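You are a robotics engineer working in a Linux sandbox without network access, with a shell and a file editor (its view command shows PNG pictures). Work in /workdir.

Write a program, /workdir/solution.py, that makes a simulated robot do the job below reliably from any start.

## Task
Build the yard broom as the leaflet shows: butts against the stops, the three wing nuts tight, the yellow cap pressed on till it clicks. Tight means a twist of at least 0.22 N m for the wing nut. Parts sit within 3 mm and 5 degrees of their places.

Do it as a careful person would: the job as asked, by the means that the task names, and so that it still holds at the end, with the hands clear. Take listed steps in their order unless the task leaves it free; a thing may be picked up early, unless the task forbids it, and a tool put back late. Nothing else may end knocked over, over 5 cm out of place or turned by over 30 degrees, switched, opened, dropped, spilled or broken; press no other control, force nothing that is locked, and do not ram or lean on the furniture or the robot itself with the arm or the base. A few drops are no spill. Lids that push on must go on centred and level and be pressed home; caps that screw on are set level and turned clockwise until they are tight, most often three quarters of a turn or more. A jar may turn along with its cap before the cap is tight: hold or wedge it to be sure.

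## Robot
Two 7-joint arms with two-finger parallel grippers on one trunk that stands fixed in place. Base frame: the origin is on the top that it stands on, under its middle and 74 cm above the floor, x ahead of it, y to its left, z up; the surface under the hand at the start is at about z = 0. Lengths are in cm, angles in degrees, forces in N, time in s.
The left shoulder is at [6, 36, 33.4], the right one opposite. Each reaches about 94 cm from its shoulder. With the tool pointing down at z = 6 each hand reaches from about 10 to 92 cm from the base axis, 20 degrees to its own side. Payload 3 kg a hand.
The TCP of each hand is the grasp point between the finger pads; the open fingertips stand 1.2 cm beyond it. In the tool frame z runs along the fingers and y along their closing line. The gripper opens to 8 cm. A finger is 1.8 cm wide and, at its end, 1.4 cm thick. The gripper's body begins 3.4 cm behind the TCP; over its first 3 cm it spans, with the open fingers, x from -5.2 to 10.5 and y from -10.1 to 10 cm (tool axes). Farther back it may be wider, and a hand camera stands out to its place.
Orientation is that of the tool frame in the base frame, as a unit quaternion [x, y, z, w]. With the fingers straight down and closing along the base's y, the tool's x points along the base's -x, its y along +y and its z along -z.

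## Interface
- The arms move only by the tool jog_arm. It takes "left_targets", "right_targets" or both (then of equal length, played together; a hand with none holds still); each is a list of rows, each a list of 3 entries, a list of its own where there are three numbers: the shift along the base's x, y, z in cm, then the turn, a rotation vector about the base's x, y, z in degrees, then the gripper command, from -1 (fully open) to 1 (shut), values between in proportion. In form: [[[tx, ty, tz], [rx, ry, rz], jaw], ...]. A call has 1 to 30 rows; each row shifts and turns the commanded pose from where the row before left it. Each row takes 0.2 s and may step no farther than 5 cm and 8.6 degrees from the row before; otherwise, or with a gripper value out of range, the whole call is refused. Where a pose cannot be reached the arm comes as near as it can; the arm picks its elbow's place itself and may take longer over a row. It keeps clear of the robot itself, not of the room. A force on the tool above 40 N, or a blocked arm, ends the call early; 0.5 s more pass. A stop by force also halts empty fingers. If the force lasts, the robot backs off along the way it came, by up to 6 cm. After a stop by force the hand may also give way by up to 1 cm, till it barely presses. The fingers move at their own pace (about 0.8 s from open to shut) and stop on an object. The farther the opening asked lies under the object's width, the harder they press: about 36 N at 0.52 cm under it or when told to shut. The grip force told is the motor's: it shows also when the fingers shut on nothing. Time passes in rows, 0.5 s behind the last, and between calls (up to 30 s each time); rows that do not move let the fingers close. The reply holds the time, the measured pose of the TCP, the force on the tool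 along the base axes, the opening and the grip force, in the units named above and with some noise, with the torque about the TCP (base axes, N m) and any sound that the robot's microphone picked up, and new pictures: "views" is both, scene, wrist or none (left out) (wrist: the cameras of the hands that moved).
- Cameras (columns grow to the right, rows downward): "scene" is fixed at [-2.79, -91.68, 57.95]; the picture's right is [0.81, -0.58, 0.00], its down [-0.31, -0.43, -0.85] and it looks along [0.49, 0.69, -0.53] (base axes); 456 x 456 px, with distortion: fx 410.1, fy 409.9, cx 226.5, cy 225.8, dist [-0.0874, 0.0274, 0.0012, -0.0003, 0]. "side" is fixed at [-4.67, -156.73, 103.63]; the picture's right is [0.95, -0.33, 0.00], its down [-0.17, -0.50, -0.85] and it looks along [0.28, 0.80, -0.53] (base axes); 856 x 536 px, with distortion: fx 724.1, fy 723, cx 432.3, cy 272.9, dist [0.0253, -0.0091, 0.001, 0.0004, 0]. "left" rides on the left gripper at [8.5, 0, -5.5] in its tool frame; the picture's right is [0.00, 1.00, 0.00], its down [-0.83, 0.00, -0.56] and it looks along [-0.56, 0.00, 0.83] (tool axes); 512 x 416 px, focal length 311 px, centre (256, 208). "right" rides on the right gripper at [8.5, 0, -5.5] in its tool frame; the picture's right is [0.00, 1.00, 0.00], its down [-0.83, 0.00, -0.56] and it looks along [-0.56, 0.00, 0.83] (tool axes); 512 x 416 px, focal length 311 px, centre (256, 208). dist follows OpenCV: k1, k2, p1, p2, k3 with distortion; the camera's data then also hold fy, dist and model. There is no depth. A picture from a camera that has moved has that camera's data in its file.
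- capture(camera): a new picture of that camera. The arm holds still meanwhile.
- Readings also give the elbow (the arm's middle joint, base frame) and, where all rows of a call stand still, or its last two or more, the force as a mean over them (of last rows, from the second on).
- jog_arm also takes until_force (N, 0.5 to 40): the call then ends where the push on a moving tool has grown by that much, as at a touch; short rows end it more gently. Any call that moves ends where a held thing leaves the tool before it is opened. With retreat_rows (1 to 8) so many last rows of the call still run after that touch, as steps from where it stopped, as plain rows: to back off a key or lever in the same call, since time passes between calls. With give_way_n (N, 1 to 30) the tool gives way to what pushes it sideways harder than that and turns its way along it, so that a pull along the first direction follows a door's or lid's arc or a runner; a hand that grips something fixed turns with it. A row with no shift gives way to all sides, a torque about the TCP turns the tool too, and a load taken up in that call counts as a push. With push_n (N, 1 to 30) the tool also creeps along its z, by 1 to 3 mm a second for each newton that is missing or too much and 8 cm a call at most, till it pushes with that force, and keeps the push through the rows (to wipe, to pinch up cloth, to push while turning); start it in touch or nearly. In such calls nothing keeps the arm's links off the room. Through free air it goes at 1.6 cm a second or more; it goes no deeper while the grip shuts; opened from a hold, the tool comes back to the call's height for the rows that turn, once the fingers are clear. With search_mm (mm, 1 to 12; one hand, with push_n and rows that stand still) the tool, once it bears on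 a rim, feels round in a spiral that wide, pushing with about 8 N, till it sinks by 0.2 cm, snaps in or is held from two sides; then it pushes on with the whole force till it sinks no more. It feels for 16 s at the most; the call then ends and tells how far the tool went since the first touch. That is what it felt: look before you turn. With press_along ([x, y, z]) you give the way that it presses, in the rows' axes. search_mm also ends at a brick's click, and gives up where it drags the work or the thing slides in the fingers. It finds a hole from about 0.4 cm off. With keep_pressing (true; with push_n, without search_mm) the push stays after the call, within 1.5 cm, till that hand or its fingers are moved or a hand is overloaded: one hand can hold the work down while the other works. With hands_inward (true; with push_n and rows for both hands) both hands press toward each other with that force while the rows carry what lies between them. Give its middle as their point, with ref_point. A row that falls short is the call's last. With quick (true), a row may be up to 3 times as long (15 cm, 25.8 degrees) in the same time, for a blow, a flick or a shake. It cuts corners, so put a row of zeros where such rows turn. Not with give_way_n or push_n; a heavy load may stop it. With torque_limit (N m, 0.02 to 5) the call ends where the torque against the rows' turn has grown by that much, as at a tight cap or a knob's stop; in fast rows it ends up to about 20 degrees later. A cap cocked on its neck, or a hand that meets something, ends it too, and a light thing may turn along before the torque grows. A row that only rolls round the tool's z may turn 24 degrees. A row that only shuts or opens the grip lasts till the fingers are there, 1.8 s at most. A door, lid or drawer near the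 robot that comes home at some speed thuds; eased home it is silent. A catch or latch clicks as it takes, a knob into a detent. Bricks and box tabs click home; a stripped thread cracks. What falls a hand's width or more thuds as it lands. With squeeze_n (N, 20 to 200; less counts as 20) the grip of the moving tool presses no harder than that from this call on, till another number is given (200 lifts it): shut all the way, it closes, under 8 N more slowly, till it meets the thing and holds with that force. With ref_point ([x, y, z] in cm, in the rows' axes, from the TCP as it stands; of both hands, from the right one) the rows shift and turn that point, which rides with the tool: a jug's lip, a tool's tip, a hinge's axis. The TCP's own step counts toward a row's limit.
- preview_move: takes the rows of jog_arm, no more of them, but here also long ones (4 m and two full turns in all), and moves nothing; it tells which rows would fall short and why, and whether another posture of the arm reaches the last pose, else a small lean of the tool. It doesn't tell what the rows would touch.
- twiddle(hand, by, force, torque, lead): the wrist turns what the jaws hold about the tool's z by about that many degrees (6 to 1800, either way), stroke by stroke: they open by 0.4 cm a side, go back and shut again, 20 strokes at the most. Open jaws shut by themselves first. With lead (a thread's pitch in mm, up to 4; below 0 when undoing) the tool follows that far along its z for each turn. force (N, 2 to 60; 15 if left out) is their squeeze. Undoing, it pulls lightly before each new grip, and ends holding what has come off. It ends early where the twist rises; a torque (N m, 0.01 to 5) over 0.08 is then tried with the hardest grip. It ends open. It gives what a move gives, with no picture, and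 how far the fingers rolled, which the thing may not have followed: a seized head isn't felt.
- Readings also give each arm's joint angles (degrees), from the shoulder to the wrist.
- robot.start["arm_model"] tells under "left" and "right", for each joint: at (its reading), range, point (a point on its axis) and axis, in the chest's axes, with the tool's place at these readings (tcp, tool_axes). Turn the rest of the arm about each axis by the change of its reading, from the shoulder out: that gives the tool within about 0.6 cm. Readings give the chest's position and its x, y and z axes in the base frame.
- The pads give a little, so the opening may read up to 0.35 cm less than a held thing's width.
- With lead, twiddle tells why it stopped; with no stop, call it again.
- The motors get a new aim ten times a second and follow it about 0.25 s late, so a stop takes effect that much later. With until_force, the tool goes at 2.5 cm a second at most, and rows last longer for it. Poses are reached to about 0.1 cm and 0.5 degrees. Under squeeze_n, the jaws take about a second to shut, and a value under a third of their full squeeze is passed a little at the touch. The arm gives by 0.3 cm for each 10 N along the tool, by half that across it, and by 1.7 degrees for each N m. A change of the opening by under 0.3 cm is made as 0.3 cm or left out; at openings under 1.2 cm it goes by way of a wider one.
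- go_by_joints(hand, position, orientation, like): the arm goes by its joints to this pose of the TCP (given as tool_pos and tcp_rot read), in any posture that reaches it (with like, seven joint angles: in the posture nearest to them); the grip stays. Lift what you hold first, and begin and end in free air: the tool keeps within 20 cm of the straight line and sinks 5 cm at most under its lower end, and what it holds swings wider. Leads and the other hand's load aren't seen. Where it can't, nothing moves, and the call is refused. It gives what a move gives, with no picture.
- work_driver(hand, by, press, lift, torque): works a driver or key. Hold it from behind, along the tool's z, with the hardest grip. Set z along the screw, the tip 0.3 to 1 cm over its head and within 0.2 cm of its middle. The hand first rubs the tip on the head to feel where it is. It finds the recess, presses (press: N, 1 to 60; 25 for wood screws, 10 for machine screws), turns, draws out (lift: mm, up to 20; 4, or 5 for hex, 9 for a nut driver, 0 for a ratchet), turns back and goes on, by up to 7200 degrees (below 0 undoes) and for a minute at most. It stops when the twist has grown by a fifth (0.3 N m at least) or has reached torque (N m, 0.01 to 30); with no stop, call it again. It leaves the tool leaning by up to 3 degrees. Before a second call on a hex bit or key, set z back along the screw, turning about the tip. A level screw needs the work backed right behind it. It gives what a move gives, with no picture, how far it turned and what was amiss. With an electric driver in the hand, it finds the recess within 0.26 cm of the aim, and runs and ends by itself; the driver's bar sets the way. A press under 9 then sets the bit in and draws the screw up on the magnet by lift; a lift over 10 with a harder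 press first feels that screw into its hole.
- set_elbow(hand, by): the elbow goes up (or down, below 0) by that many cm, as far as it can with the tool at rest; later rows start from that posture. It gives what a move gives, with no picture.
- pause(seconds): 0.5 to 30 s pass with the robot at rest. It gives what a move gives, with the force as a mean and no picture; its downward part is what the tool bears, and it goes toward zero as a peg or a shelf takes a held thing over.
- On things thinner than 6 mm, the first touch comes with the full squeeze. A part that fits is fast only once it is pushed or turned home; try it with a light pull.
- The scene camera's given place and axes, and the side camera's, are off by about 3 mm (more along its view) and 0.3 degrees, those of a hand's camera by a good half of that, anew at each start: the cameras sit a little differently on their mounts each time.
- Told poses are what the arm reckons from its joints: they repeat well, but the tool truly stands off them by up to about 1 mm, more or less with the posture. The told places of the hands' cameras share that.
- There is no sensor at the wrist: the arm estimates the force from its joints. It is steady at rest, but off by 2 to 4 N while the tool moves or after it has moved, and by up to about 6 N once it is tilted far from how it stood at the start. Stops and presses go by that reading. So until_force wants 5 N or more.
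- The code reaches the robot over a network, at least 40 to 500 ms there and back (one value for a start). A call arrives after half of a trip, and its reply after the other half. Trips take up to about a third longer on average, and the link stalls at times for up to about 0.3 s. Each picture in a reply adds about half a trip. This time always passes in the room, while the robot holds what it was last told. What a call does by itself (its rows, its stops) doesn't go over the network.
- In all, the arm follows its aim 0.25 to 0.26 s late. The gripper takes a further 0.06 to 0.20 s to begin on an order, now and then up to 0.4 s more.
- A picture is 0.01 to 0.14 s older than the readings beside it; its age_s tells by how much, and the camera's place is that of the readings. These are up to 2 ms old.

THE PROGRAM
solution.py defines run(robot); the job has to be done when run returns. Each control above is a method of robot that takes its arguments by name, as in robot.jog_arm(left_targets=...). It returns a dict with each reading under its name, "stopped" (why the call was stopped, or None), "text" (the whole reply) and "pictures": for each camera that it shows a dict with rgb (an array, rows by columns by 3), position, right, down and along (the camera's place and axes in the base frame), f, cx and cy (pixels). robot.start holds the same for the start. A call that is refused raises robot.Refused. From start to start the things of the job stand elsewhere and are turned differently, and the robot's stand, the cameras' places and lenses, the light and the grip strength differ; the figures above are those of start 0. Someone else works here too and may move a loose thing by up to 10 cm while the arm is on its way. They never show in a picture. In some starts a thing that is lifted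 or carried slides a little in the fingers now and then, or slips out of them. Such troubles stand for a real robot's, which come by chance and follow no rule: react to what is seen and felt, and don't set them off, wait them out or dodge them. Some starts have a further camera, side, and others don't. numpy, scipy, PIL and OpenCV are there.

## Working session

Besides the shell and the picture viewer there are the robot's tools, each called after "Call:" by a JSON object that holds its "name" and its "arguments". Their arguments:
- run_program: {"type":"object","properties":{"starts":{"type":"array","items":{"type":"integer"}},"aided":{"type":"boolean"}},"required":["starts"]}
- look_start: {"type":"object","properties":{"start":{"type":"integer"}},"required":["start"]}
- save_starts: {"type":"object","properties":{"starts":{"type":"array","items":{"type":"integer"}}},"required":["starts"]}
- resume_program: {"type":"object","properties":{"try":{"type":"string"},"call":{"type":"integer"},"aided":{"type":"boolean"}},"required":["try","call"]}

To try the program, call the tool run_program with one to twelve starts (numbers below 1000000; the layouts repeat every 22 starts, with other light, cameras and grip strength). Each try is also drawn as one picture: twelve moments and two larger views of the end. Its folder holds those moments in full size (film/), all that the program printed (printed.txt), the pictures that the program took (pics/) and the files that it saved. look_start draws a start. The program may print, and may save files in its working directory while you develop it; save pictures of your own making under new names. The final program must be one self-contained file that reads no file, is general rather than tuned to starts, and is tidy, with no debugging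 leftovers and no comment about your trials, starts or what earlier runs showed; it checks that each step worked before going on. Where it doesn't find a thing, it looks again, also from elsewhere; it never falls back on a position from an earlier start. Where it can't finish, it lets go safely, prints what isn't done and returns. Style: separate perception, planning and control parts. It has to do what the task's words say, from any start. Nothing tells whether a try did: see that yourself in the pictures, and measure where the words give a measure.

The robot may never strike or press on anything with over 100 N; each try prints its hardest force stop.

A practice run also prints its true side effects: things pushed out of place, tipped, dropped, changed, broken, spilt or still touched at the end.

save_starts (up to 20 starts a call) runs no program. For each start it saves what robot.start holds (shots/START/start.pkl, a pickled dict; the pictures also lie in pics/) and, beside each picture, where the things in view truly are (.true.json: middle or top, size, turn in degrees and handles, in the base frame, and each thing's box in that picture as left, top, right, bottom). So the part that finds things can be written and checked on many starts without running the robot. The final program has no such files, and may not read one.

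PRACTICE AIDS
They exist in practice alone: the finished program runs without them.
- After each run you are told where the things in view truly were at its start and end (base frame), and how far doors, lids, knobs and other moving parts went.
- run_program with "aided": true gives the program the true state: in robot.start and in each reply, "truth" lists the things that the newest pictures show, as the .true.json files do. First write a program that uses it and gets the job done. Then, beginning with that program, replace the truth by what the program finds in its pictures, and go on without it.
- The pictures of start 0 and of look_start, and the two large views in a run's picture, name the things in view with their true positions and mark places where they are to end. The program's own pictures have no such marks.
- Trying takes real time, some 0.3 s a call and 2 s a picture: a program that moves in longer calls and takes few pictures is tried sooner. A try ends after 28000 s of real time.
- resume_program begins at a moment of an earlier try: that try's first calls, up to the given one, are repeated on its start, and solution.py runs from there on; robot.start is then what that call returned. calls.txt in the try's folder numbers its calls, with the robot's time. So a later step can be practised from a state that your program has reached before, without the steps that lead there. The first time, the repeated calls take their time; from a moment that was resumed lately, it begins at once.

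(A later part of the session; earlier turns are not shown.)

```bash
cd /workdir && cat src/p50*.py src/p60*.py
```

```text
# ======================================================================================
# Control
# ======================================================================================

class Hand:
    """One arm with its gripper and its camera. It keeps the last readings and knows its load."""

    def __init__(self, robot, arm):
        self.robot, self.arm, self.side = robot, arm, arm.side
        self.camera = Camera()
        self.bias = np.zeros(3)
        self.opening = 8.0
        self.load = self.held = self.seen = self.grasp = self.source = None
        self.read(robot.start)

    def read(self, reply):
        mine = {key[len(self.side) + 1:]: value for key, value in reply.items() if key.startswith(self.side)}
        self.tool = Pose(mine["tool_pos"] + self.bias, Rotation.from_quat(mine["tcp_rot"]).as_matrix())
        self.width, self.force, self.moment = mine["width"], np.array(mine["wrist_force"]), np.array(mine["moment"])
        self.stopped, self.reply = reply["stopped"], reply
        if self.load:
            self.load.pose = self.tool @ self.held

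    @property
    def stance(self):
        return self.arm.stance(self.tool)

    def path(self, stances, step=4.5, angle=8.0):
        """The stances, a row apart, that lead from where the tool is through these."""
        path = [self.stance]
        for stance in stances:
            path.extend(between(path[-1], stance, step, angle))
        return path[1:]

    def rows(self, stances, step=4.9, angle=8.5):
        poses = [stance_pose(stance) for stance in [self.stance, *self.path(stances, step, angle)]]
        return [self.row(b.p - a.p, turn_vector(b.R @ a.R.T)) for a, b in zip(poses, poses[1:])]

    def row(self, shift=(0, 0, 0), spin=(0, 0, 0)):
        return [[float(x) for x in shift], [float(x) for x in spin], float(np.clip(1 - self.opening / 4, -1, 1))]

    def jog(self, rows, **options):
        self.read(self.robot.jog_arm(**{self.side + "_targets": rows}, **options))

    def reaches(self, stances):
        """Ask the robot whether the arm gets through these stances."""
        reply = self.robot.preview_move(**{self.side + "_targets": self.rows(stances, 40.0, 40.0)[:30]})
        return not reply.get(self.side + " hand would fall short")

    def square(self):
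        """The elbow drifts sideways as the arm moves about; bring it back while the tool stays."""
        joints = self.reply[self.side + "_joint angles"]
        if abs(joints[2]) > (8 if self.arm.cramped else 22) and self.tool.p[2] > 7.0:
            with contextlib.suppress(self.robot.Refused):
                self.read(self.robot.go_by_joints(
                    hand=self.side, position=self.reply[self.side + "_tool_pos"],
                    orientation=self.reply[self.side + "_tcp_rot"],
                    like=[float(angle) for angle in self.arm.squared(self.stance, joints)]))

    def move(self, *stances, step=4.5):
        """Go a short way through free air."""
        self.jog(self.rows(stances, step)[:30])
        if self.stopped or np.linalg.norm(stances[-1][:3] - self.tool.p) > 1.0:
            raise Trouble(f"the {self.side} arm was held up: {self.stopped or 'out of reach'}")

    def follow(self, route, step):
        """Go a long way; beside a wall in short legs, so that the elbow cannot drift into it."""
        path, size = self.path(route, step), 4 if self.arm.cramped else 26
        for first in range(0, len(path), size):
            self.square()
            self.move(*path[first:first + size], step=4.9)
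        self.square()

    def settle(self, stance, within=0.12, points=((0, 0, 0),)):
        """Bring these points of the tool right over their places at a stance.

        The joints stick in small steps, so the tool is lifted a little and comes down anew till it is there.
        """
        goal = stance_pose(stance)
        for attempt in range(16):
            if np.linalg.norm((goal(points) - self.tool(points)) * (1, 1, 0.3), axis=1).max() < within + 0.003 * attempt:
                return
            self.jog([self.row(goal.p - self.tool.p + 0.8 * EZ, turn_vector(goal.R @ self.tool.R.T)), self.row()]
                     + [self.row(-drop * EZ) for drop in (0.4, 0.25, 0.15)])

    def feel(self, shift, force=6.0, step=0.3):
        """Shift the tool slowly; tell whether something was met on the way."""
        count = int(np.clip(np.ceil(np.linalg.norm(shift) / step), 1, 30))
        self.jog([self.row(shift / count)] * count, until_force=force)
        return bool(self.stopped)

    def sink(self, height, force=6.0, step=0.3):
        return self.feel((height - self.tool.p[2]) * EZ, force, step)

    def roll(self, angle, step, still=0, **options):
        """Turn the upright tool about itself, then stand still for some rows; tell whether it was stopped."""
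        count = int(np.ceil(abs(angle) / step))
        self.jog([self.row(spin=angle / count * EZ)] * count + [self.row()] * still, **options)
        return bool(self.stopped)

    def open(self, opening):
        self.opening, self.load = opening, None
        self.jog([self.row()])

    def shut(self):
        self.opening = 0.0
        self.jog([self.row()])

    def hold(self, thing, held):
        self.load, self.held = thing, held
        thing.pose = self.tool @ held

    def placing(self, pose):
        """The stance that puts the load at this pose."""
        return self.arm.stance(pose @ self.held.inv())

    def grips(self, width):
        return -0.55 < self.width - width < 0.35

    def withdraw(self):
        """Straight up from among the things, then back along the tool."""
        up = raised(self.stance, LIFT)
        self.move(up, backed(up, HOVER - LIFT), step=2.5)

    def picture(self):
        self.jog([self.row()], views="wrist")
        return self.reply["pictures"][self.side]

    def look(self):
        """Take a picture, and from now on count the tool's place as that picture does."""
        view = View(self.picture(), self.camera, self.width)
        self.bias += view.tool.p - self.tool.p
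        self.read(self.reply)
        return view


class Handler:
    """Finds, takes, carries and sets down things with both hands, and checks each of these."""

    def __init__(self, robot):
        start = robot.start
        arms = [Arm(side, start["arm_model"][side], start["chest position"]) for side in ("left", "right")]
        self.robot, self.hands, self.shop = robot, [Hand(robot, arm) for arm in arms], Workshop(arms)
        self.together = False

    def hand(self, arm):
        return self.hands[self.shop.arms.index(arm)]

    def other(self, hand):
        return self.hands[1 - self.hands.index(hand)]

    def travel(self, hand, goal, then=()):
        """Bring a hand to a stance by a clear route, from which it can also go on through those of then."""
        load = moved(hand.held, balls(hand.load.kind.solids)) if hand.load else None
        other = self.other(hand)
        routes = self.shop.routes(hand.arm, hand.stance, goal, hand.opening, load, self.shop.obstacles(hand.load),
                                  other.arm.barrier(other.stance))
        for route in itertools.islice(routes, 8):
            if hand.reaches([*route, *then]):
                hand.follow(route, 3.5 if hand.load else 4.8)
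                return
        self.shop.refused.append((hand.arm, [goal, *then][-1]))
        raise NoWay(f"the {hand.side} hand has no clear way")

    def park(self, hand):
        if np.linalg.norm(hand.tool.p - hand.arm.parking[:3]) > 2.0:
            self.travel(hand, hand.arm.parking)

    def bring(self, hand, goal, then=()):
        """Travel, with the other hand out of the way unless the two work together."""
        if not self.together:
            self.park(self.other(hand))
        self.travel(hand, goal, then)

    def bring_to_any(self, hand, goals):
        for goal in goals:
            with contextlib.suppress(NoWay):
                return self.bring(hand, goal)
        raise NoWay(f"the {hand.side} hand has no clear way")

    def survey(self, tour):
        """Pictures of the table from high up, as near these places as the arms get, with the cameras calibrated."""
        pictures = {hand: [] for hand in self.hands}
        for side, x, y, pitch, roll in tour:
            hand = self.hands[side]
            hand.jog(hand.rows([np.array([x, y, 36, 0, pitch, roll], float)]))
            if pitch < -20:
                pictures[hand].append(hand.picture())
        for hand in self.hands:
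            calibrate(hand.camera, pictures[hand], hand.width)
        return [View(picture, hand.camera, hand.width) for hand in self.hands for picture in pictures[hand]]

    def look_down(self, point, height, hand=None):
        """A view from straight over a point, by this hand or else by the one that gets there more easily."""
        eye = np.r_[point[:2], height]
        for hand in [hand] if hand else sorted(self.hands, key=lambda h: abs(np.linalg.norm(eye - h.arm.shoulder) - 48)):
            hand.opening = 8.0
            with contextlib.suppress(NoWay):
                self.bring_to_any(hand, self.shop.viewpoints(hand.arm, eye, hand.stance)[:3])
                return hand.look()
        raise NoWay("no hand can look there")

    def look_closely(self, spot):
        """A view of a spot from as near as a hand can get; None where none can."""
        for height, shift in itertools.product((17, 22, 28), ((0, 0), (-5, 0), (5, 0), (-9, 0))):
            try:
                return self.look_down(spot[:2] + shift, height)
            except NoWay:
                continue

    def sightings(self, kind, views, examined):
        """The poses at which these views show things of a kind that are not yet accounted for.

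        Washers and nuts show only as specks from afar, so each new speck gets a close look.
        """
        if kind is not WASHER and kind is not NUT:
            yield from (pose for pose in kind.find(views) if self.shop.is_new(kind, pose))
            return
        for spot in find_specks(views, self.shop.vacant):
            if all(np.linalg.norm(spot - other) > 2.0 for other in examined):
                examined.append(spot)
                view = self.look_closely(spot)
                fits = [kind.find(spot, floor, [view]) for floor in self.shop.floors(spot) if view]
                log('speck', spot, [(fp(fit.pose), round(fit.share, 2), fit.seen) for fit in fits])
                yield from (pose for pose in good(fits, 0.5)[:1] if self.shop.is_new(kind, pose))

    def search(self, kind, near):
        """Look for a thing: over a place, round about that, and then all over the table."""
        about = [near[:2] + 12 * level(yaw)[:2] for yaw in (90, 270, 0, 180)]
        views, examined = [], []
        for point in [near, *about, *sorted(self.shop.lookouts(), key=lambda spot: np.linalg.norm(spot - near[:2]))]:
            try:
                views.append(self.look_down(point, 36))
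            except NoWay:
                continue
            for pose in self.sightings(kind, views[-3:], examined):
                log('found', kind.name, fp(pose))
                return pose
        raise Trouble(f"a {kind.name} is not to be found")

    def find_again(self, thing):
        thing.lost, thing.seat = True, None
        pose = self.search(thing.kind, thing.middle)
        if thing.kind is GRIP and pose.R[:, 0] @ thing.pose.R[:, 0] < 0 and not is_upright(pose, 0):
            pose = half_turned(pose, GRIP_LENGTH)
        thing.pose, thing.lost = pose, False

    def refit(self, thing, view):
        """Correct a thing's pose from a close view; tell whether it is still there."""
        if thing.kind is WASHER or thing.kind is NUT:
            fit = thing.kind.find(thing.middle, self.shop.floor(thing.middle), [view])
            if thing.kind is WASHER or fit.pose.R[:, 0] @ thing.pose.R[:, 0] < 0:
                fit = fit._replace(pose=Pose(fit.pose.p, thing.pose.R) if thing.kind is WASHER else half_turned(fit.pose))
        else:
            slack = IN_BROOM if thing.seat and thing.kind is not SHELL else ON_TABLE
            fit = fit_pose(thing.kind.shape, thing.pose, [view], slack, (14, 9, 6, 4, 3, 2, 1.5), Pose(thing.middle))
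        log('refit', thing.kind.name, fp(thing.pose), '->', fp(fit.pose), round(fit.share, 2), fit.seen)
        if fit.share > 0.45:
            thing.pose = fit.pose
        return fit.share > 0.45

    def top_view(self, hand, thing):
        """A view of a thing from where the hand is or, if that is too slanting to measure by, from above."""
        if unit((hand.tool @ CAMERA_MOUNT).p - thing.middle)[2] < 0.6 and not is_upright(thing.pose, 0):
            with contextlib.suppress(NoWay):
                return self.look_down(thing.middle, 17, hand)
        return hand.look()

    def confirm(self, thing, view):
        if not self.refit(thing, view):
            thing.lost = True
            raise Trouble(f"the {thing.kind.name} is not where it was")

    def reach_for(self, hand, thing, grasp):
        """Look at a thing from close by, bring the fingers round it and shut them."""
        hand.opening = grasp.opening
        goal = hand.arm.stance(thing.pose @ grasp.tool)
        self.bring(hand, backed(goal, HOVER, grasp.peek), [backed(goal, HOVER), goal])
        before = thing.pose
        self.confirm(thing, self.top_view(hand, thing) if abs(goal[4]) > 15 else hand.look())
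        if thing.pose.R[:, 2] @ before.R[:, 2] < 0.8:
            raise Trouble(f"the {thing.kind.name} does not lie as it did")
        hand.opening, goal = grasp.opening, hand.arm.stance(thing.pose @ grasp.tool)
        along = stance_axes(goal)[:, 2]
        if abs(goal[4] - hand.stance[4]) > 5 or abs(goal[3] - hand.stance[3]) > 10:
            self.travel(hand, backed(goal, HOVER), [goal])
        hand.move(backed(goal, HOVER), backed(goal, LIFT))
        hand.settle(backed(goal, LIFT), 0.06 if thing.kind is WASHER or thing.kind is NUT else 0.12)
        if hand.feel(along * (goal[2] - hand.tool.p[2]) / along[2], 8.0, 0.5) and hand.tool.p[2] > goal[2] + 0.3:
            thing.lost = not thing.seat
            raise Trouble(f"the fingers met something over the {thing.kind.name}")
        hand.shut()
        log('width', hand.width, 'expected', grasp.width)
        if not hand.grips(grasp.width):
            thing.lost = not thing.seat
            raise Trouble(f"the fingers missed the {thing.kind.name}")

    def take(self, way):
        thing, hand, grasp = way.thing, self.hand(way.arm), way.grasp
        self.reach_for(hand, thing, grasp)
        off = (hand.tool.inv() @ thing.pose @ grasp.tool).p
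        hand.hold(thing, grasp.tool.inv().shifted(off * (1, 0, 1)))
        hand.grasp, hand.source, hand.seen = grasp, hand.tool, hand.held
        if thing.kind is BUNDLE and grasp.peek:
            hand.seen = self.see_load(hand)
        hand.withdraw()
        return hand

    def see_load(self, hand):
        """How the load sits in the fingers, by the hand's camera."""
        kind = hand.load.kind
        slack = (0.5, 0.05, 0.15, {HANDLE.name: 8, COVER.name: 2}.get(kind.name, 0.3), 1.0 if kind is BUNDLE else 3.0, 0.5)
        view = hand.look()
        fit = max((fit_pose(kind.shape, hand.load.pose.shifted(shift * hand.tool.R[:, 0]), [view], slack,
                            (9, 6, 4, 3, 2, 1.5), hand.tool) for shift in (0, 0.25, -0.25, 0.5, -0.5, 0.8, -0.8)),
                  key=lambda fit: fit.share - 0.25 * np.linalg.norm((hand.tool @ hand.seen).p - fit.pose.p))
        held = hand.tool.inv() @ fit.pose
        change = held @ hand.held.inv()
        log('in hand', kind.name, change.p, turn_vector(change.R), round(fit.share, 2), fit.seen)
        if fit.share < 0.3 or not hand.grips(hand.grasp.width):
            raise Trouble(f"the {kind.name} is not in the fingers as it was taken")
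        return held

    def check_load(self, hand):
        """Allow for what the load has slid in the fingers; tell by how much it has turned.

        Small parts are measured better before they are taken, so there only a clear slip counts.
        """
        seen = self.see_load(hand)
        change = seen @ hand.seen.inv()
        turned = np.linalg.norm(turn_vector(change.R))
        if hand.load.kind not in (WASHER, NUT) or np.linalg.norm(seen.p - hand.seen.p) > 0.18 or turned > 4.0:
            hand.seen = seen
            hand.hold(hand.load, change @ hand.held)
        return turned

    def set_down(self, hand, tool):
        """Let the load go with the tool at this pose, and see where it came to rest."""
        thing, goal = hand.load, hand.arm.stance(tool)
        self.bring(hand, backed(raised(goal, LIFT), HOVER - LIFT), [goal])
        hand.move(raised(goal, LIFT), raised(goal, 1.5), step=2.5)
        hand.sink(goal[2])
        hand.open(hand.grasp.opening)
        if lowest(thing.body) < 0.6:
            thing.pose = thing.kind.rest(thing.pose)
        hand.move(backed(hand.stance, LIFT), backed(hand.stance, HOVER), step=2.5)
        if not self.refit(thing, self.top_view(hand, thing)):
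            self.find_again(thing)

    def transfer(self, way):
        self.set_down(self.take(way), way.target @ way.grasp.tool)

    def free_hands(self):
        """Put back what the hands hold, and draw them off."""
        self.together = False
        for hand in self.hands:
            hand.jog([hand.row()])
            if hand.load and not hand.grips(hand.grasp.width):
                hand.load.lost, hand.load = True, None
            if not hand.load and hand.opening < hand.width + 0.3:
                hand.open(min(hand.width + 1.2, 8.0))
            if hand.tool.p[2] < 12:
                hand.withdraw()
        for hand in self.hands:
            if hand.load:
                self.set_down(hand, hand.source)

    def find_broom(self):
        """Look for the broom's head round where it was."""
        head = self.shop.head()
        view = self.look_down(head.middle, 36)
        poses = [head.pose @ Pose.flat(0, 0, 0, yaw) for yaw in range(-21, 22, 3)]
        head.pose, = search_pose(head.kind.shape, poses, [view], level_shifts(10.5, 0.3), 2.5)
        self.sight_broom(view)

    def sight_broom(self, view):
        head = self.shop.head()
        self.confirm(head, view)
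        self.shop.set_site(rests_level(0)(head.pose))

    def recover(self):
        """Free the hands and find what was lost. Parts that are fast in the broom are found with it."""
        self.free_hands()
        fast = [t for t in self.shop.parts if t.lost and t.seat and t.kind not in (BUNDLE, WASHER)]
        if fast and self.shop.fitted(BUNDLE):
            self.find_broom()
            for thing in fast:
                thing.lost = False
        for thing in self.shop.parts:
            if thing.lost:
                self.find_again(thing)
```

```bash
cd /workdir && cat src/p70*.py
```

```text
# ======================================================================================
# The job
# ======================================================================================

# Half turns that bring a started nut near its washer, and the twists (N m) of the rounds of tightening.
RUN_DOWN, TWISTS = 9, (0.45, 0.6, 0.6, 0.6)


class Job(Handler):
    """The steps of the leaflet."""

    def __init__(self, robot):
        super().__init__(robot)
        self.butts_home = self.tight = False

    def take_stock(self):
        """Find the fixtures and all the parts."""
        shop, views = self.shop, []
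        left, right = (hand.tool.p[1] for hand in self.hands)
        for shift in (0, -5, 4):
            views += self.survey(survey_tour(left, right, shift))
            trays, leaflets, bundles = find_trays(views), find_leaflets(views), find_bundles(views)
            if trays and leaflets and len(bundles) > 4:
                break
        else:
            raise Trouble("the work place is not to be recognised")
        shop.furnish(trays[0], leaflets[0], find_wall(views, trays[0].p[1] + 35),
                     np.median([pose(BUNDLE_LENGTH * EX)[1] for pose in bundles]))
        shop.parts += [Thing(WASHER, trays[0] @ Pose(rest)) for rest in WASHERS_ON_TRAY]
        for kind, count, _ in sorted(STEPS, key=lambda step: step[0] is NUT):
            for pose in itertools.islice(self.sightings(kind, views, []) if kind is not WASHER else (), count):
                shop.parts.append(Thing(kind, pose))
        for kind, count, _ in STEPS:
            while len(shop.all(kind)) < count:
                shop.parts.append(Thing(kind, self.search(kind, trays[0].p)))
        for t in shop.parts + shop.fixtures: log('stock', t.kind.name, fp(t.pose))
        dump_shop(shop)
        shop.choose_site()

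    def place_shell(self, way):
        self.transfer(way)
        shell = way.thing
        off = self.shop.site.inv() @ shell.pose
        if np.linalg.norm(off.p) > 1.0 or abs(off.yaw) > 3.0:
            raise Trouble("the shell is not where the broom is to be built")
        shell.seat = way.seat
        self.shop.set_site(shell.pose)

    def butt_gaps(self, hand):
        """How far each bundle in the shell is from its stop. One that two looks miss in its groove counts as lost."""
        astray, gaps = self.shop.fitted(BUNDLE), {}
        for x, height in ((-2.5, 22), (-5, 19)):
            view = self.look_down(self.shop.site(x * EX), height, hand)
            self.sight_broom(view)
            gaps.update({bundle: butt_gap(bundle.pose, view) for bundle in astray})
            log('SEATS', [None if o is None else round(float(o), 2) for o in gaps.values()])
            astray = [bundle for bundle in astray if gaps[bundle] is None]
            if not astray:
                return list(gaps.values())
        for bundle in astray:
            bundle.lost = True
        raise Trouble("a bundle does not lie in its groove")

    def lay_bundle(self, way):
        """Drop a bundle into its groove, a little short of the stop; the fingers stay above its neighbours."""
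        hand = self.take(way)
        release = way.target @ Pose((0.5, 0, 0.95), turn(-3 * EY))
        self.bring(hand, raised(hand.placing(release), 5))
        self.check_load(hand)
        hand.move(raised(hand.placing(release), 1.5))
        hand.settle(raised(hand.placing(release), 1.5))
        hand.sink(hand.placing(release)[2], step=0.5)
        self.leave(hand, way, hand.width + 0.9)
        self.butts_home = False
        self.butt_gaps(hand)

    def leave(self, hand, way, opening):
        """Let a thing go in its seat."""
        hand.open(opening)
        way.thing.seat, way.thing.pose = way.seat, self.shop.site @ way.seat
        hand.withdraw()

    def close_gaps(self):
        """Slide the shell under the bundles till all the butts are against the stops."""
        shell = self.shop.one(SHELL)
        arm, grasp = min(self.shop.picks(shell, shell.pose, without=self.shop.fitted(BUNDLE)), key=lambda p: p[1].cost)
        hand = self.hand(arm)
        for _ in range(3):
            gap = max(self.butt_gaps(hand))
            if gap < 0.15:
                self.butts_home = True
                return
            self.reach_for(hand, shell, grasp)
            start = hand.tool.p
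            hand.feel(-(gap + 0.3) * shell.pose.R[:, 0], 15, 0.2)
            hand.open(grasp.opening)
            self.shop.set_site(shell.pose.shifted((hand.tool.p - start) * (1, 1, 0)))
            hand.withdraw()
        raise Trouble("the butts do not come up to the stops")

    def thread(self, way):
        """Put the bar, the handle or the cover on its studs."""
        shop, thing, seat, hand = self.shop, way.thing, way.seat, self.hand(way.arm)
        studs = {BAR.name: STUDS[:2], HANDLE.name: STUDS[2:], COVER.name: STUDS}[thing.kind.name]
        rise = STUD_TOP - lowest(moved(seat, balls(thing.kind.solids)))
        holes = seat.inv()(studs + (STUD_TOP - rise) * EZ)
        hand.opening = 8.0
        self.bring(hand, raised(way.arm.stance(way.target @ way.grasp.tool), rise + 4))
        self.sight_broom(hand.look())
        self.take(way)

        def over(height):
            return hand.placing((shop.site @ seat).shifted(height * EZ))

        self.bring(hand, over(rise + 2.0))
        self.check_load(hand)
        for _ in range(4):
            hand.move(over(rise + 0.5))
            self.check_load(hand)
            hand.settle(over(rise + 0.35), 0.045, hand.held(holes))
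            if not hand.sink(over(rise - 1.0)[2], step=0.15) and self.check_load(hand) < 1.5:
                break
            hand.move(raised(hand.stance, 2.0))
        else:
            raise Trouble(f"the {thing.kind.name} does not go on its studs")
        hand.sink(over(0)[2], step=0.2)
        log('seated', (shop.site.inv() @ thing.pose).p)
        self.leave(hand, way, hand.width + 1.0)
        if not self.refit(thing, hand.look()):
            log('NOT SEEN')
        log('off', fp((shop.site @ seat).inv() @ thing.pose))
        shop.set_site(shop.site)

    def sight_stud(self, hand, seat, yaw):
        """Where a stud stands, as this hand sees it from straight above, and that view. Its washer marks it best."""
        shop = self.shop
        self.bring_to_any(hand, [backed(np.r_[shop.site(seat.p)[:2], STUD_TOP, yaw + spin, 0, 0], 6.0, -6.3)
                                 for spin in (0, -45, 45, -90, -135, -180)])
        view = hand.look()
        self.sight_broom(view)
        ringed = all(np.linalg.norm(free.p - seat.p) > 1.0 for free in shop.free_seats(WASHER))
        point = shop.site(seat.p) if ringed else np.r_[shop.site(seat.p)[:2], STUD_TOP]
        fit = fit_from_above(ring_shape if ringed else stud_shape, point, view)
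        log('stud', fit.pose.p - point, round(fit.share, 2), fit.seen)
        return (fit.pose.p if fit.share > 0.55 else point)[:2], view

    def start_on_stud(self, way, yaw):
        """Take a washer or a nut, and slip it over the end of its stud."""
        hand, underside = self.take(way), way.thing.kind.solids[0].low[2]
        for _ in range(3):
            spot, _ = self.sight_stud(hand, way.seat, yaw)

            def over(height):
                axes = turn(wrap(yaw - hand.stance[3]) * EZ) @ rests_level(0)(hand.load.pose).R
                return hand.placing(Pose((*spot, STUD_TOP - underside + height), axes))

            hand.move(raised(over(1.0), 2.0), over(1.0))
            self.check_load(hand)
            hand.settle(over(0.3), 0.04, [hand.held.p])
            hand.sink(over(-0.9)[2], 7.0, 0.1)
            if hand.tool.p[2] > over(-0.5)[2]:
                hand.jog([hand.row()] * 2, push_n=5, search_mm=3)
            log('depth', hand.tool.p[2] - over(0)[2])
            if hand.tool.p[2] < over(-0.5)[2]:
                return hand
            hand.move(raised(hand.stance, 1.5))
        raise Trouble(f"the {way.thing.kind.name} does not go on its stud")

    def fit_washer(self, way):
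        hand = self.start_on_stud(way, way.arm.stance(way.target @ way.grasp.tool)[3])
        self.leave(hand, way, way.grasp.opening)
        fit = fit_pose(ring_shape, way.thing.pose, [hand.look()], (0.2, 0.2, 0.1, 0, 0, 0))
        log('ring', fit.pose.p - way.thing.pose.p, fit.share)
        if fit.share < 0.4 or np.linalg.norm(fit.pose.p - way.thing.pose.p) > 0.5:
            way.thing.lost = True
            raise Trouble("the washer does not lie on its stud")

    def grip_nut(self, hand, stance):
        """Shut the fingers on the boss of a nut that is on its stud."""
        hand.move(stance)
        hand.settle(stance, 0.08)
        hand.shut()
        if not hand.grips(2 * BOSS_RADIUS):
            raise Trouble("the fingers missed the wing nut on its stud")

    def swing_back(self, hand, stance):
        """Let the nut go, and take it again half a turn back."""
        hand.opening, hand.load = WING_CLEARANCE, None
        hand.jog([hand.row()] + [hand.row(spin=22.5 * EZ)] * 8)
        self.grip_nut(hand, np.r_[stance[:3], hand.stance[3], 0, 0])

    def fit_nut(self, way):
        """Run a nut down till just over its washer. Tightened before the others are down, it would tip the cover."""
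        hand, nut = self.start_on_stud(way, way.arm.mid_yaw(way.target.p) + 90), way.thing
        hand.roll(-180, 15, push_n=5)
        nut.seat, stance = way.seat, np.r_[nut.pose.p[:2], way.seat.p[2] + NUT_GRIP]
        log('nut starts at', nut.pose.p[2])
        for _ in range(RUN_DOWN):
            self.swing_back(hand, stance)
            if hand.roll(-180, 15, torque_limit=0.35):
                break
        self.leave(hand, way, WING_CLEARANCE)

    def steady(self, kind):
        """Take hold of the broom by its handle or its cover."""
        arm, grasp = self.shop.steadying(kind)
        self.reach_for(self.hand(arm), self.shop.one(kind), grasp)
        if kind is COVER:
            self.shop.set_site(rests_level(0)(self.shop.one(COVER).pose))
        self.together = True
        return self.hand(arm)

    def turn_tight(self, hand, nut, twist):
        """Turn a nut till it resists with this twist; tell how far the hand turned for that."""
        middle, hand.opening = hand.arm.mid_yaw(nut.pose.p), WING_CLEARANCE
        spot, view = self.sight_stud(hand, nut.seat, middle + 45)
        yaw = middle + 60 + wrap(wing_yaw((*spot, nut.seat.p[2]), view) - middle - 60, 180)
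        stance = np.r_[spot, nut.seat.p[2] + NUT_GRIP, yaw, 0, 0]
        self.travel(hand, raised(stance, LIFT + 1), [stance])
        self.grip_nut(hand, stance)
        for strokes in range(2 * RUN_DOWN):
            if hand.roll(middle - 90 - hand.stance[3], 7, torque_limit=twist):
                break
            self.swing_back(hand, stance)
        else:
            raise Trouble("a wing nut does not grow tight")
        log('tight after', strokes, yaw - hand.stance[3], hand.moment, hand.width)
        turned = yaw - hand.stance[3] + 180 * strokes
        hand.open(WING_CLEARANCE)
        hand.withdraw()
        return turned

    def tighten(self):
        """Go round the nuts till none gives, the other hand's fingers either side of the handle lest the broom turn.

        The fingers slip round a tight nut by some 35 degrees, till they meet its wings.
        """
        fork = self.steady(HANDLE)
        fork.open(fork.width + 0.4)
        for twist in TWISTS:
            turned = max([self.turn_tight(self.other(fork), nut, twist) for nut in self.shop.fitted(NUT)])
            if twist > TWISTS[0] and turned < 70:
                self.tight = True
                return self.free_hands()
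        raise Trouble("the wing nuts do not stay tight")

    def sight_spigot(self, view):
        handle = self.shop.one(HANDLE)
        fit = fit_spigot(handle.pose, view)
        log('spigot', fp(handle.pose @ Pose(HANDLE_LENGTH * EX)), '->', fp(fit.pose @ Pose(HANDLE_LENGTH * EX)), round(fit.share, 2), fit.seen)
        if fit.share > 0.4:
            handle.pose = fit.pose
        return fit.share > 0.4

    def before_spigot(self, hand, distance, height=0.0):
        """The stance that holds the load in line with the handle, its mouth this far from the handle's end."""
        handle = self.shop.one(HANDLE).pose
        axes = tool_pose((0, 0, 0), handle.yaw).R @ hand.held.R
        axes = turn(np.degrees(np.cross(axes[:, 0], handle.R[:, 0]))) @ axes
        return hand.placing(Pose(handle((HANDLE_LENGTH + distance) * EX) + height * EZ, axes))

    def line_up(self, hand):
        """Bring the mouth of the load just before the handle's end, both being seen in one picture."""
        handle, gap = self.shop.one(HANDLE), 0.6
        hand.move(self.before_spigot(hand, 1.2, 3.5))
        self.sight_spigot(hand.look())
        self.check_load(hand)
        for _ in range(3):
            hand.settle(self.before_spigot(hand, gap, 0.6), 0.06, [hand.held.p])
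            hand.sink(self.before_spigot(hand, gap)[2])
            self.sight_spigot(hand.look())
            self.check_load(hand)
            log('mouth', fp(handle.pose.inv() @ hand.load.pose))
            if np.linalg.norm(handle.pose.inv()(hand.load.pose.p)[1:]) < 0.08:
                break

    def push_on(self, way):
        """Push the grip or the cap onto the handle while the other hand holds the head."""
        shop, thing, handle = self.shop, way.thing, self.shop.one(HANDLE)
        hand = self.take(way)
        self.bring(hand, self.before_spigot(hand, 1.2, 4.0))
        self.together = True
        self.steady(COVER)
        home = thing.kind.seats[0].p[0] - HANDLE.seats[0].p[0]

        def left():
            return handle.pose.inv()(thing.pose.p)[0] - home

        for attempt in range(3):
            self.line_up(hand)
            axis, start = -handle.pose.R[:, 0], left()
            if hand.feel(1.5 * axis, 8.0, 0.1):
                log('blocked', start - left(), hand.reply['text'][-300:]); hand.look()
            if left() > start - 1.0:
                hand.jog([hand.row()] * 2, push_n=12, search_mm=3, press_along=list(map(float, axis)))
                log('searched', start - left(), hand.reply['text'][-400:]); hand.look()
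            if left() < start - 1.0:
                break
            hand.move(hand.stance + np.r_[-2.0 * axis, 0, 0, 0])
        else:
            raise Trouble("does not start")
        for force in (10, 18, 26, 34):
            hand.feel((left() + 1.0) * axis, force, 0.45 if thing.kind is GRIP else 0.1)
            log('pushed', force, left(), hand.force, self.other(hand).force, hand.reply['text'][-200:])
            self.check_load(hand)
            log('left', left())
        self.leave(hand, way, way.grasp.opening)
        self.refit(thing, hand.look())
        self.free_hands()
        view = self.look_down(handle.pose(30 * EX), 17, hand)
        self.sight_spigot(view)
        self.refit(thing, view)
        log('end', fp(handle.pose.inv() @ thing.pose))

    def advance(self):
        """Do the next thing that the job calls for."""
        shop = self.shop
        if not shop.site:
            return self.take_stock()
        if not shop.loose(BUNDLE) and not self.butts_home:
            return self.close_gaps()
        if not shop.loose(NUT) and not self.tight:
            return self.tighten()
        way = shop.next_move()
        log('NEXT', way.thing.kind.name, way.arm.side, 'IN' if way.seat else 'aside', way.arm.stance(way.thing.pose @ way.grasp.tool), way.arm.stance(way.target @ way.grasp.tool), fp(way.target))
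        fit = {SHELL.name: self.place_shell, BUNDLE.name: self.lay_bundle, WASHER.name: self.fit_washer,
               NUT.name: self.fit_nut, GRIP.name: self.push_on, CAP.name: self.push_on}.get(way.thing.kind.name, self.thread)
        return fit(way) if way.seat else self.transfer(way)

    def progress(self):
        return sum(bool(thing.seat) for thing in self.shop.parts) + bool(self.shop.site) + self.butts_home + self.tight

    def undone(self):
        """What remains to be done, in words."""
        counts = [(count - len(self.shop.fitted(kind)), kind.name) for kind, count, _ in STEPS]
        return ([f"{count} {name} to fit" for count, name in counts if count]
                + ["butts to bring to the stops"] * (not self.butts_home) + ["wing nuts to tighten"] * (not self.tight))

    def work(self, until=lambda: False):
        """Go on till the job is done, setting things right after each trouble. Give up where nothing comes of that."""
        best, steps, troubles, troubled = 0, 0, 0, False
        while self.undone() and not until():
            try:
                if troubled:
                    self.recover()
                troubled = False
                self.advance()
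            except (Trouble, self.robot.Refused) as trouble:
                log('TROUBLE', trouble); traceback.print_exc(file=_log)
                troubled, troubles = True, troubles + 1
                if troubles >= MOST_TROUBLES:
                    raise Trouble(str(trouble))
            steps += 1
            if self.progress() > best:
                best, steps, troubles = self.progress(), 0, 0
                checkpoint(self)
            elif steps > MOST_MOVES / 2:
                raise Trouble("moving things about leads nowhere")
```

```bash
cd /workdir && cat dev/lg.sh dev/tr.py dev/hooks.py dev/x2.py dev/full.py build.py; cat dev/tl.py dev/show.py
```

```text
#!/bin/bash
# lg.sh RUN START FROM TO [width]
sed -n "$3,$4p" /workdir/runs/$1*_start$2/log.txt | grep -v '^    \|\^\^\|~~\|^  File\|^Traceback\|^<run_path' | sed "s/{'views': 'wrist'}/V/; s/{'hand'.*//; s/{'until_force': \([0-9.]*\)}/U\1/; s/  */ /g; s/; another posture of the arm reaches the last pose/;AP/; s/the arm would meet/meet/" | cut -c1-${5:-150}
import sys,re,glob
run=sys.argv[1]
for d in sorted(glob.glob(f'/workdir/runs/{run}_start*'),key=lambda d:int(d.split('start')[1])):
    if len(sys.argv)>2 and d.split('start')[1] not in sys.argv[2:]: continue
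    out=[];n=0;last=None;nx='';carries=0
    for i,l in enumerate(open(d+'/log.txt'),1):
        m=re.match(r'  #(\d+)',l)
        if m: n=m[1]
        if l.startswith('NEXT'): carries+=1
        if 'held thing left' in l and m: out.append(f'DROP@{i}'); last=None
        if l.startswith('TROUBLE'):
            t=l[8:].strip().replace('the ','').replace('is not in fingers as it was taken','NOTINHAND').replace('cannot be moved','STUCK').replace('hand has no clear way','NOWAY').replace('arm was held up: ','HELD ')[:34]
            if 'HELD stopped in row' in t: t=t.split('HELD')[0]+('drop' if 'held thing' in l else 'FORCE')
            if t==last: out[-1]+='+'
            else: out.append(f'{i}:{t}')
            last=t
    print(d.split('start')[1],f'({carries})',' | '.join(out))


# ---------------- dev hooks (not in the final program) ----------------
import sys, pickle, time, os, traceback
np.set_printoptions(precision=2, suppress=True, linewidth=220)
_log = open('log.txt', 'w', buffering=1)
_out = sys.stdout
def log(*a): print(*a, file=_log)
def fp(p): return f'({p.p[0]:.2f},{p.p[1]:.2f},{p.p[2]:.2f} y{p.yaw:.1f} t{np.degrees(np.arcsin(np.clip(p.R[2,0],-1,1))):.1f},{np.degrees(np.arcsin(np.clip(p.R[2,1],-1,1))):.1f})'
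def swivel(r, h):
    sh = np.array([6, 36 if h == 'left' else -36, 33.4]); z = Rotation.from_quat(r[h + '_tcp_rot']).as_matrix()[:, 2]
    hub = np.array(r[h + '_tool_pos']) - 20.7 * z - sh
    return float(np.cross(EZ, unit(hub * (1, 1, 0))) @ (np.array(r[h + '_elbow']) - sh))
class Spy:
    def __init__(s, robot, n0=0): s.r = robot; s.n = n0; s.start = robot.start; s.Refused = robot.Refused
    def __getattr__(s, name):
        f = getattr(s.r, name)
        def call(**kw):
            r = f(**kw); s.n += 1; s.last = r
            hs = [h for h in ('left', 'right') if h + '_targets' in kw or kw.get('hand') == h]
            opts = {k: v for k, v in kw.items() if not k.endswith('_targets')}
            if name == 'preview_move':
                short = [r.get(h + ' hand would fall short') for h in hs]
                if any(short): log(f'  #{s.n} preview', hs, str(short)[:160])
                return r
            t = ''
            for h in hs:
                q = Rotation.from_matrix(Rotation.from_quat(r[h + '_tcp_rot']).as_matrix() * (-1, 1, -1)).as_euler('ZYX', degrees=True) * (1, -1, 1)
                t += f" {h[0].upper()}{len(kw.get(h + '_targets', []))} {np.array(r[h + '_tool_pos'])} {np.round(q, 1)} F{np.array(r[h + '_wrist_force'])} Mz{r[h + '_moment'][2]} w{r[h + '_width']} e{swivel(r, h):.0f}"
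            extra = {k: v for k, v in r.items() if not k.startswith(('left', 'right', 'chest')) and k not in ('text', 'clock', 'pictures', 'stopped', 'truth')}
            log(f"  #{s.n} {r['clock']:.1f}{'' if name == 'jog_arm' else ' ' + name}{t}", opts or '', r['stopped'] or '', extra or '')
            return r
        return call
_views = []
_look = Hand.look
def _spy_look(self):
    v = _look(self); v.n = self.robot.n
    P = dict(self.reply['pictures'][self.side]); P['rgb'] = np.asarray(P['rgb'], np.uint8)
    P.update(hand=self.side, width=self.width, offset=(self.camera.offset.p, self.camera.offset.R), gains=self.camera.gains, truth=self.reply.get('truth'))
    if SAVE_VIEWS: pickle.dump(P, open(f'v{v.n:04d}.pkl', 'wb'))
    return v
SAVE_VIEWS = True
Hand.look = _spy_look
KINDS = {k.name: k for k in list(globals().values()) if isinstance(k, Kind)}
class _P(pickle.Pickler):
    def persistent_id(s, o):
        if isinstance(o, Kind): return ('kind', o.name)
        if isinstance(o, Spy): return ('robot',)
        if isinstance(o, type) and o.__name__ in globals() and globals()[o.__name__] is o and o.__module__ == Pose.__module__: return ('class', o.__name__)
def save_state(job, name):
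    rep = {h: h.reply for h in job.hands}
    for h in job.hands: h.reply = None
    _P(open(f'ck_{name}.pkl', 'wb')).dump(job)
    for h in job.hands: h.reply = rep[h]
    log(f'== checkpoint {name} at call {job.hands[0].robot.n}')
    open('ck.txt', 'a').write(f'{name} {job.hands[0].robot.n}\n')
def load_state(robot, run, name):
    n = [int(l.split()[1]) for l in open(f'/workdir/runs/{run}/ck.txt') if l.split()[0] == name][-1]
    spy = Spy(robot, n)
    class U(pickle.Unpickler):
        def persistent_load(s, pid): return KINDS[pid[1]] if pid[0] == 'kind' else spy if pid[0] == 'robot' else globals()[pid[1]]
    job = U(open(f'/workdir/runs/{run}/ck_{name}.pkl', 'rb')).load()
    for h in job.hands: h.read(robot.start)
    return job
_survey = Handler.survey
def _spy_survey(self, tour):
    pics = []; _pic = Hand.picture
    def pic(h):
        P = _pic(h); Q = dict(P); Q['rgb'] = np.asarray(Q['rgb'], np.uint8); Q.update(hand=h.side, width=h.width); pics.append(Q); return P
    Hand.picture = pic
    try: return _survey(self, tour)
    finally:
        Hand.picture = _pic
        k0 = len([f for f in os.listdir('.') if f.startswith('sv')])
        for k, Q in enumerate(pics): pickle.dump(Q, open(f'sv{k0 + k}.pkl', 'wb'))
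Handler.survey = _spy_survey
def dump_shop(w, name='shop.pkl'):
    pickle.dump(([(t.kind.name, t.pose.p, t.pose.R) for t in w.parts], [(t.kind.name, t.pose.p, t.pose.R) for t in w.fixtures]), open(name, 'wb'))
def checkpoint(job):
    save_state(job, f'p{job.progress():g}'); log('cpu', round(time.process_time()))
def guarded(job, **kw):
    try: job.work(**kw); print('done' if not job.undone() else 'paused')
    except Exception:
        traceback.print_exc(file=_log); print('FAILED', traceback.format_exc()[-250:]); save_state(job, 'fail')
def run(robot):
    job = Job(Spy(robot)); shop = job.shop
    guarded(job, until=lambda: shop.site and not shop.loose(WASHER))
    if not shop.site or shop.loose(WASHER): return
    NUT.seats[:] = NUT.seats[12:]; STEPS[6] = (NUT, 1, TAIL_ROOM)
    guarded(job, until=lambda: shop.fitted(NUT))
    if not shop.fitted(NUT): return
    other = NUT._replace(name='wing nut ')
    KINDS[other.name] = other
    for t in shop.loose(NUT):
        t.kind = other; shop.parts.remove(t); shop.fixtures.append(t)
    guarded(job)
def run(robot):
    job = Job(Spy(robot))
    def ready():
        w = job.shop
        return job.tight and all(not is_upright(t.pose, 0) for t in w.all(GRIP) + w.all(CAP))
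    guarded(job, until=lambda: job.tight)
    if job.tight:
        try:
            for _ in range(6):
                way = job.shop.next_move()
                if way.seat: break
                job.transfer(way)
        except Exception: traceback.print_exc(file=_log)
        save_state(job, 'tight')
import glob,sys
parts=sorted(glob.glob('/workdir/src/p*.py'))
code=''.join(open(p).read() for p in parts)
open('/workdir/dev/prog.py','w').write(code)
if len(sys.argv)>1:
    extra='' if sys.argv[1]=='final' else open('/workdir/dev/hooks.py').read()+''.join(open(f'/workdir/dev/{a}').read() for a in sys.argv[1:] if a!='dbg')
    open('/workdir/solution.py','w').write(code+extra)
import sys; sys.path.insert(0,'/workdir/dev')
from prog import *
import prog, pickle, glob, time
from vis import L, mont
np.set_printoptions(precision=3,suppress=True,linewidth=200)
def draw(view,items,sc=1,box=None,gain=1.0):
    im=np.clip(view.rgb*gain,0,255).astype(np.uint8)
    im[view.clear==0]//=2
    if sc!=1: im=cv2.resize(im,None,fx=sc,fy=sc,interpolation=cv2.INTER_CUBIC)
    for k,(shape,pose) in enumerate(items):
        pts=gather(shape(pose.inv()(view.eye.p)))[0]
        for u,v in view.project(pose(pts)):
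            if abs(u)<3000 and abs(v)<3000:
                if sc>1: cv2.circle(im,(int((u+.5)*sc),int((v+.5)*sc)),1,[(255,0,0),(0,255,0),(255,0,255)][k%3],-1)
                elif 0<=u<511 and 0<=v<415: im[int(v+.5),int(u+.5)]=[(255,0,0),(0,255,0),(255,0,255)][k%3]
    if box is not None:
        b=[max(int(x*sc),0) for x in box]; im=im[b[1]:b[3],b[0]:b[2]]
    return im
def around(view,p,r): 
    u,v=view.project(p); u=np.clip(u,r,512-r); v=np.clip(v,r,416-r); return (u-r,v-r,u+r,v+r)
def survey_views(run):
    Ps=[L(run,f'sv{k}') for k in range(8)]; cams={h:Camera() for h in('left','right')}
    for h in cams: calibrate(cams[h],[P for P in Ps if P['hand']==h],8.0)
    return [View(P,cams[P['hand']],8.0) for P in Ps]
RUNS=[f'005_start{s}' for s in (1,2,3,6,7,10,12,16)]
f=lambda p:f'({p.p[0]:.2f},{p.p[1]:.2f},{p.p[2]:.2f} y{p.yaw:.1f} t{np.degrees(np.arcsin(p.R[2,0])):.1f},{np.degrees(np.arcsin(np.clip(p.R[2,1],-1,1))):.1f})'
_c={}
def closeup(name,run='004_start0'):
    P=L(run,name); h=P['hand']
    if (run,h) not in _c:
        c=Camera(); calibrate(c,[pickle.load(open(f'/workdir/shots/{run.split("start")[1]}/start.pkl','rb'))['pictures'][h]],8.0); _c[run,h]=c
    return View(P,_c[run,h],P['width'])
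def V(run,n):
    run=sorted(glob.glob(f'/workdir/runs/{run}*'))[0]; P=pickle.load(open(f'{run}/v{n:04d}.pkl','rb'))
    c=Camera(); c.offset=Pose(*P['offset']); c.gains=P['gains']; v=View(P,c,P['width']); v.truth=P.get('truth'); return v
def raw(v,gain=1.0): return np.clip(v.rgb*gain,0,255).astype(np.uint8)
import sys; sys.path.insert(0,'/workdir/dev')
from tl import *
ims=[]
for n in sys.argv[2:]:
    im=raw(V(sys.argv[1],int(n))).copy(); cv2.putText(im,n,(5,20),0,0.7,(255,255,0),2); ims.append(im)
mont(ims,min(len(ims),3 if len(ims)!=4 else 2))
```

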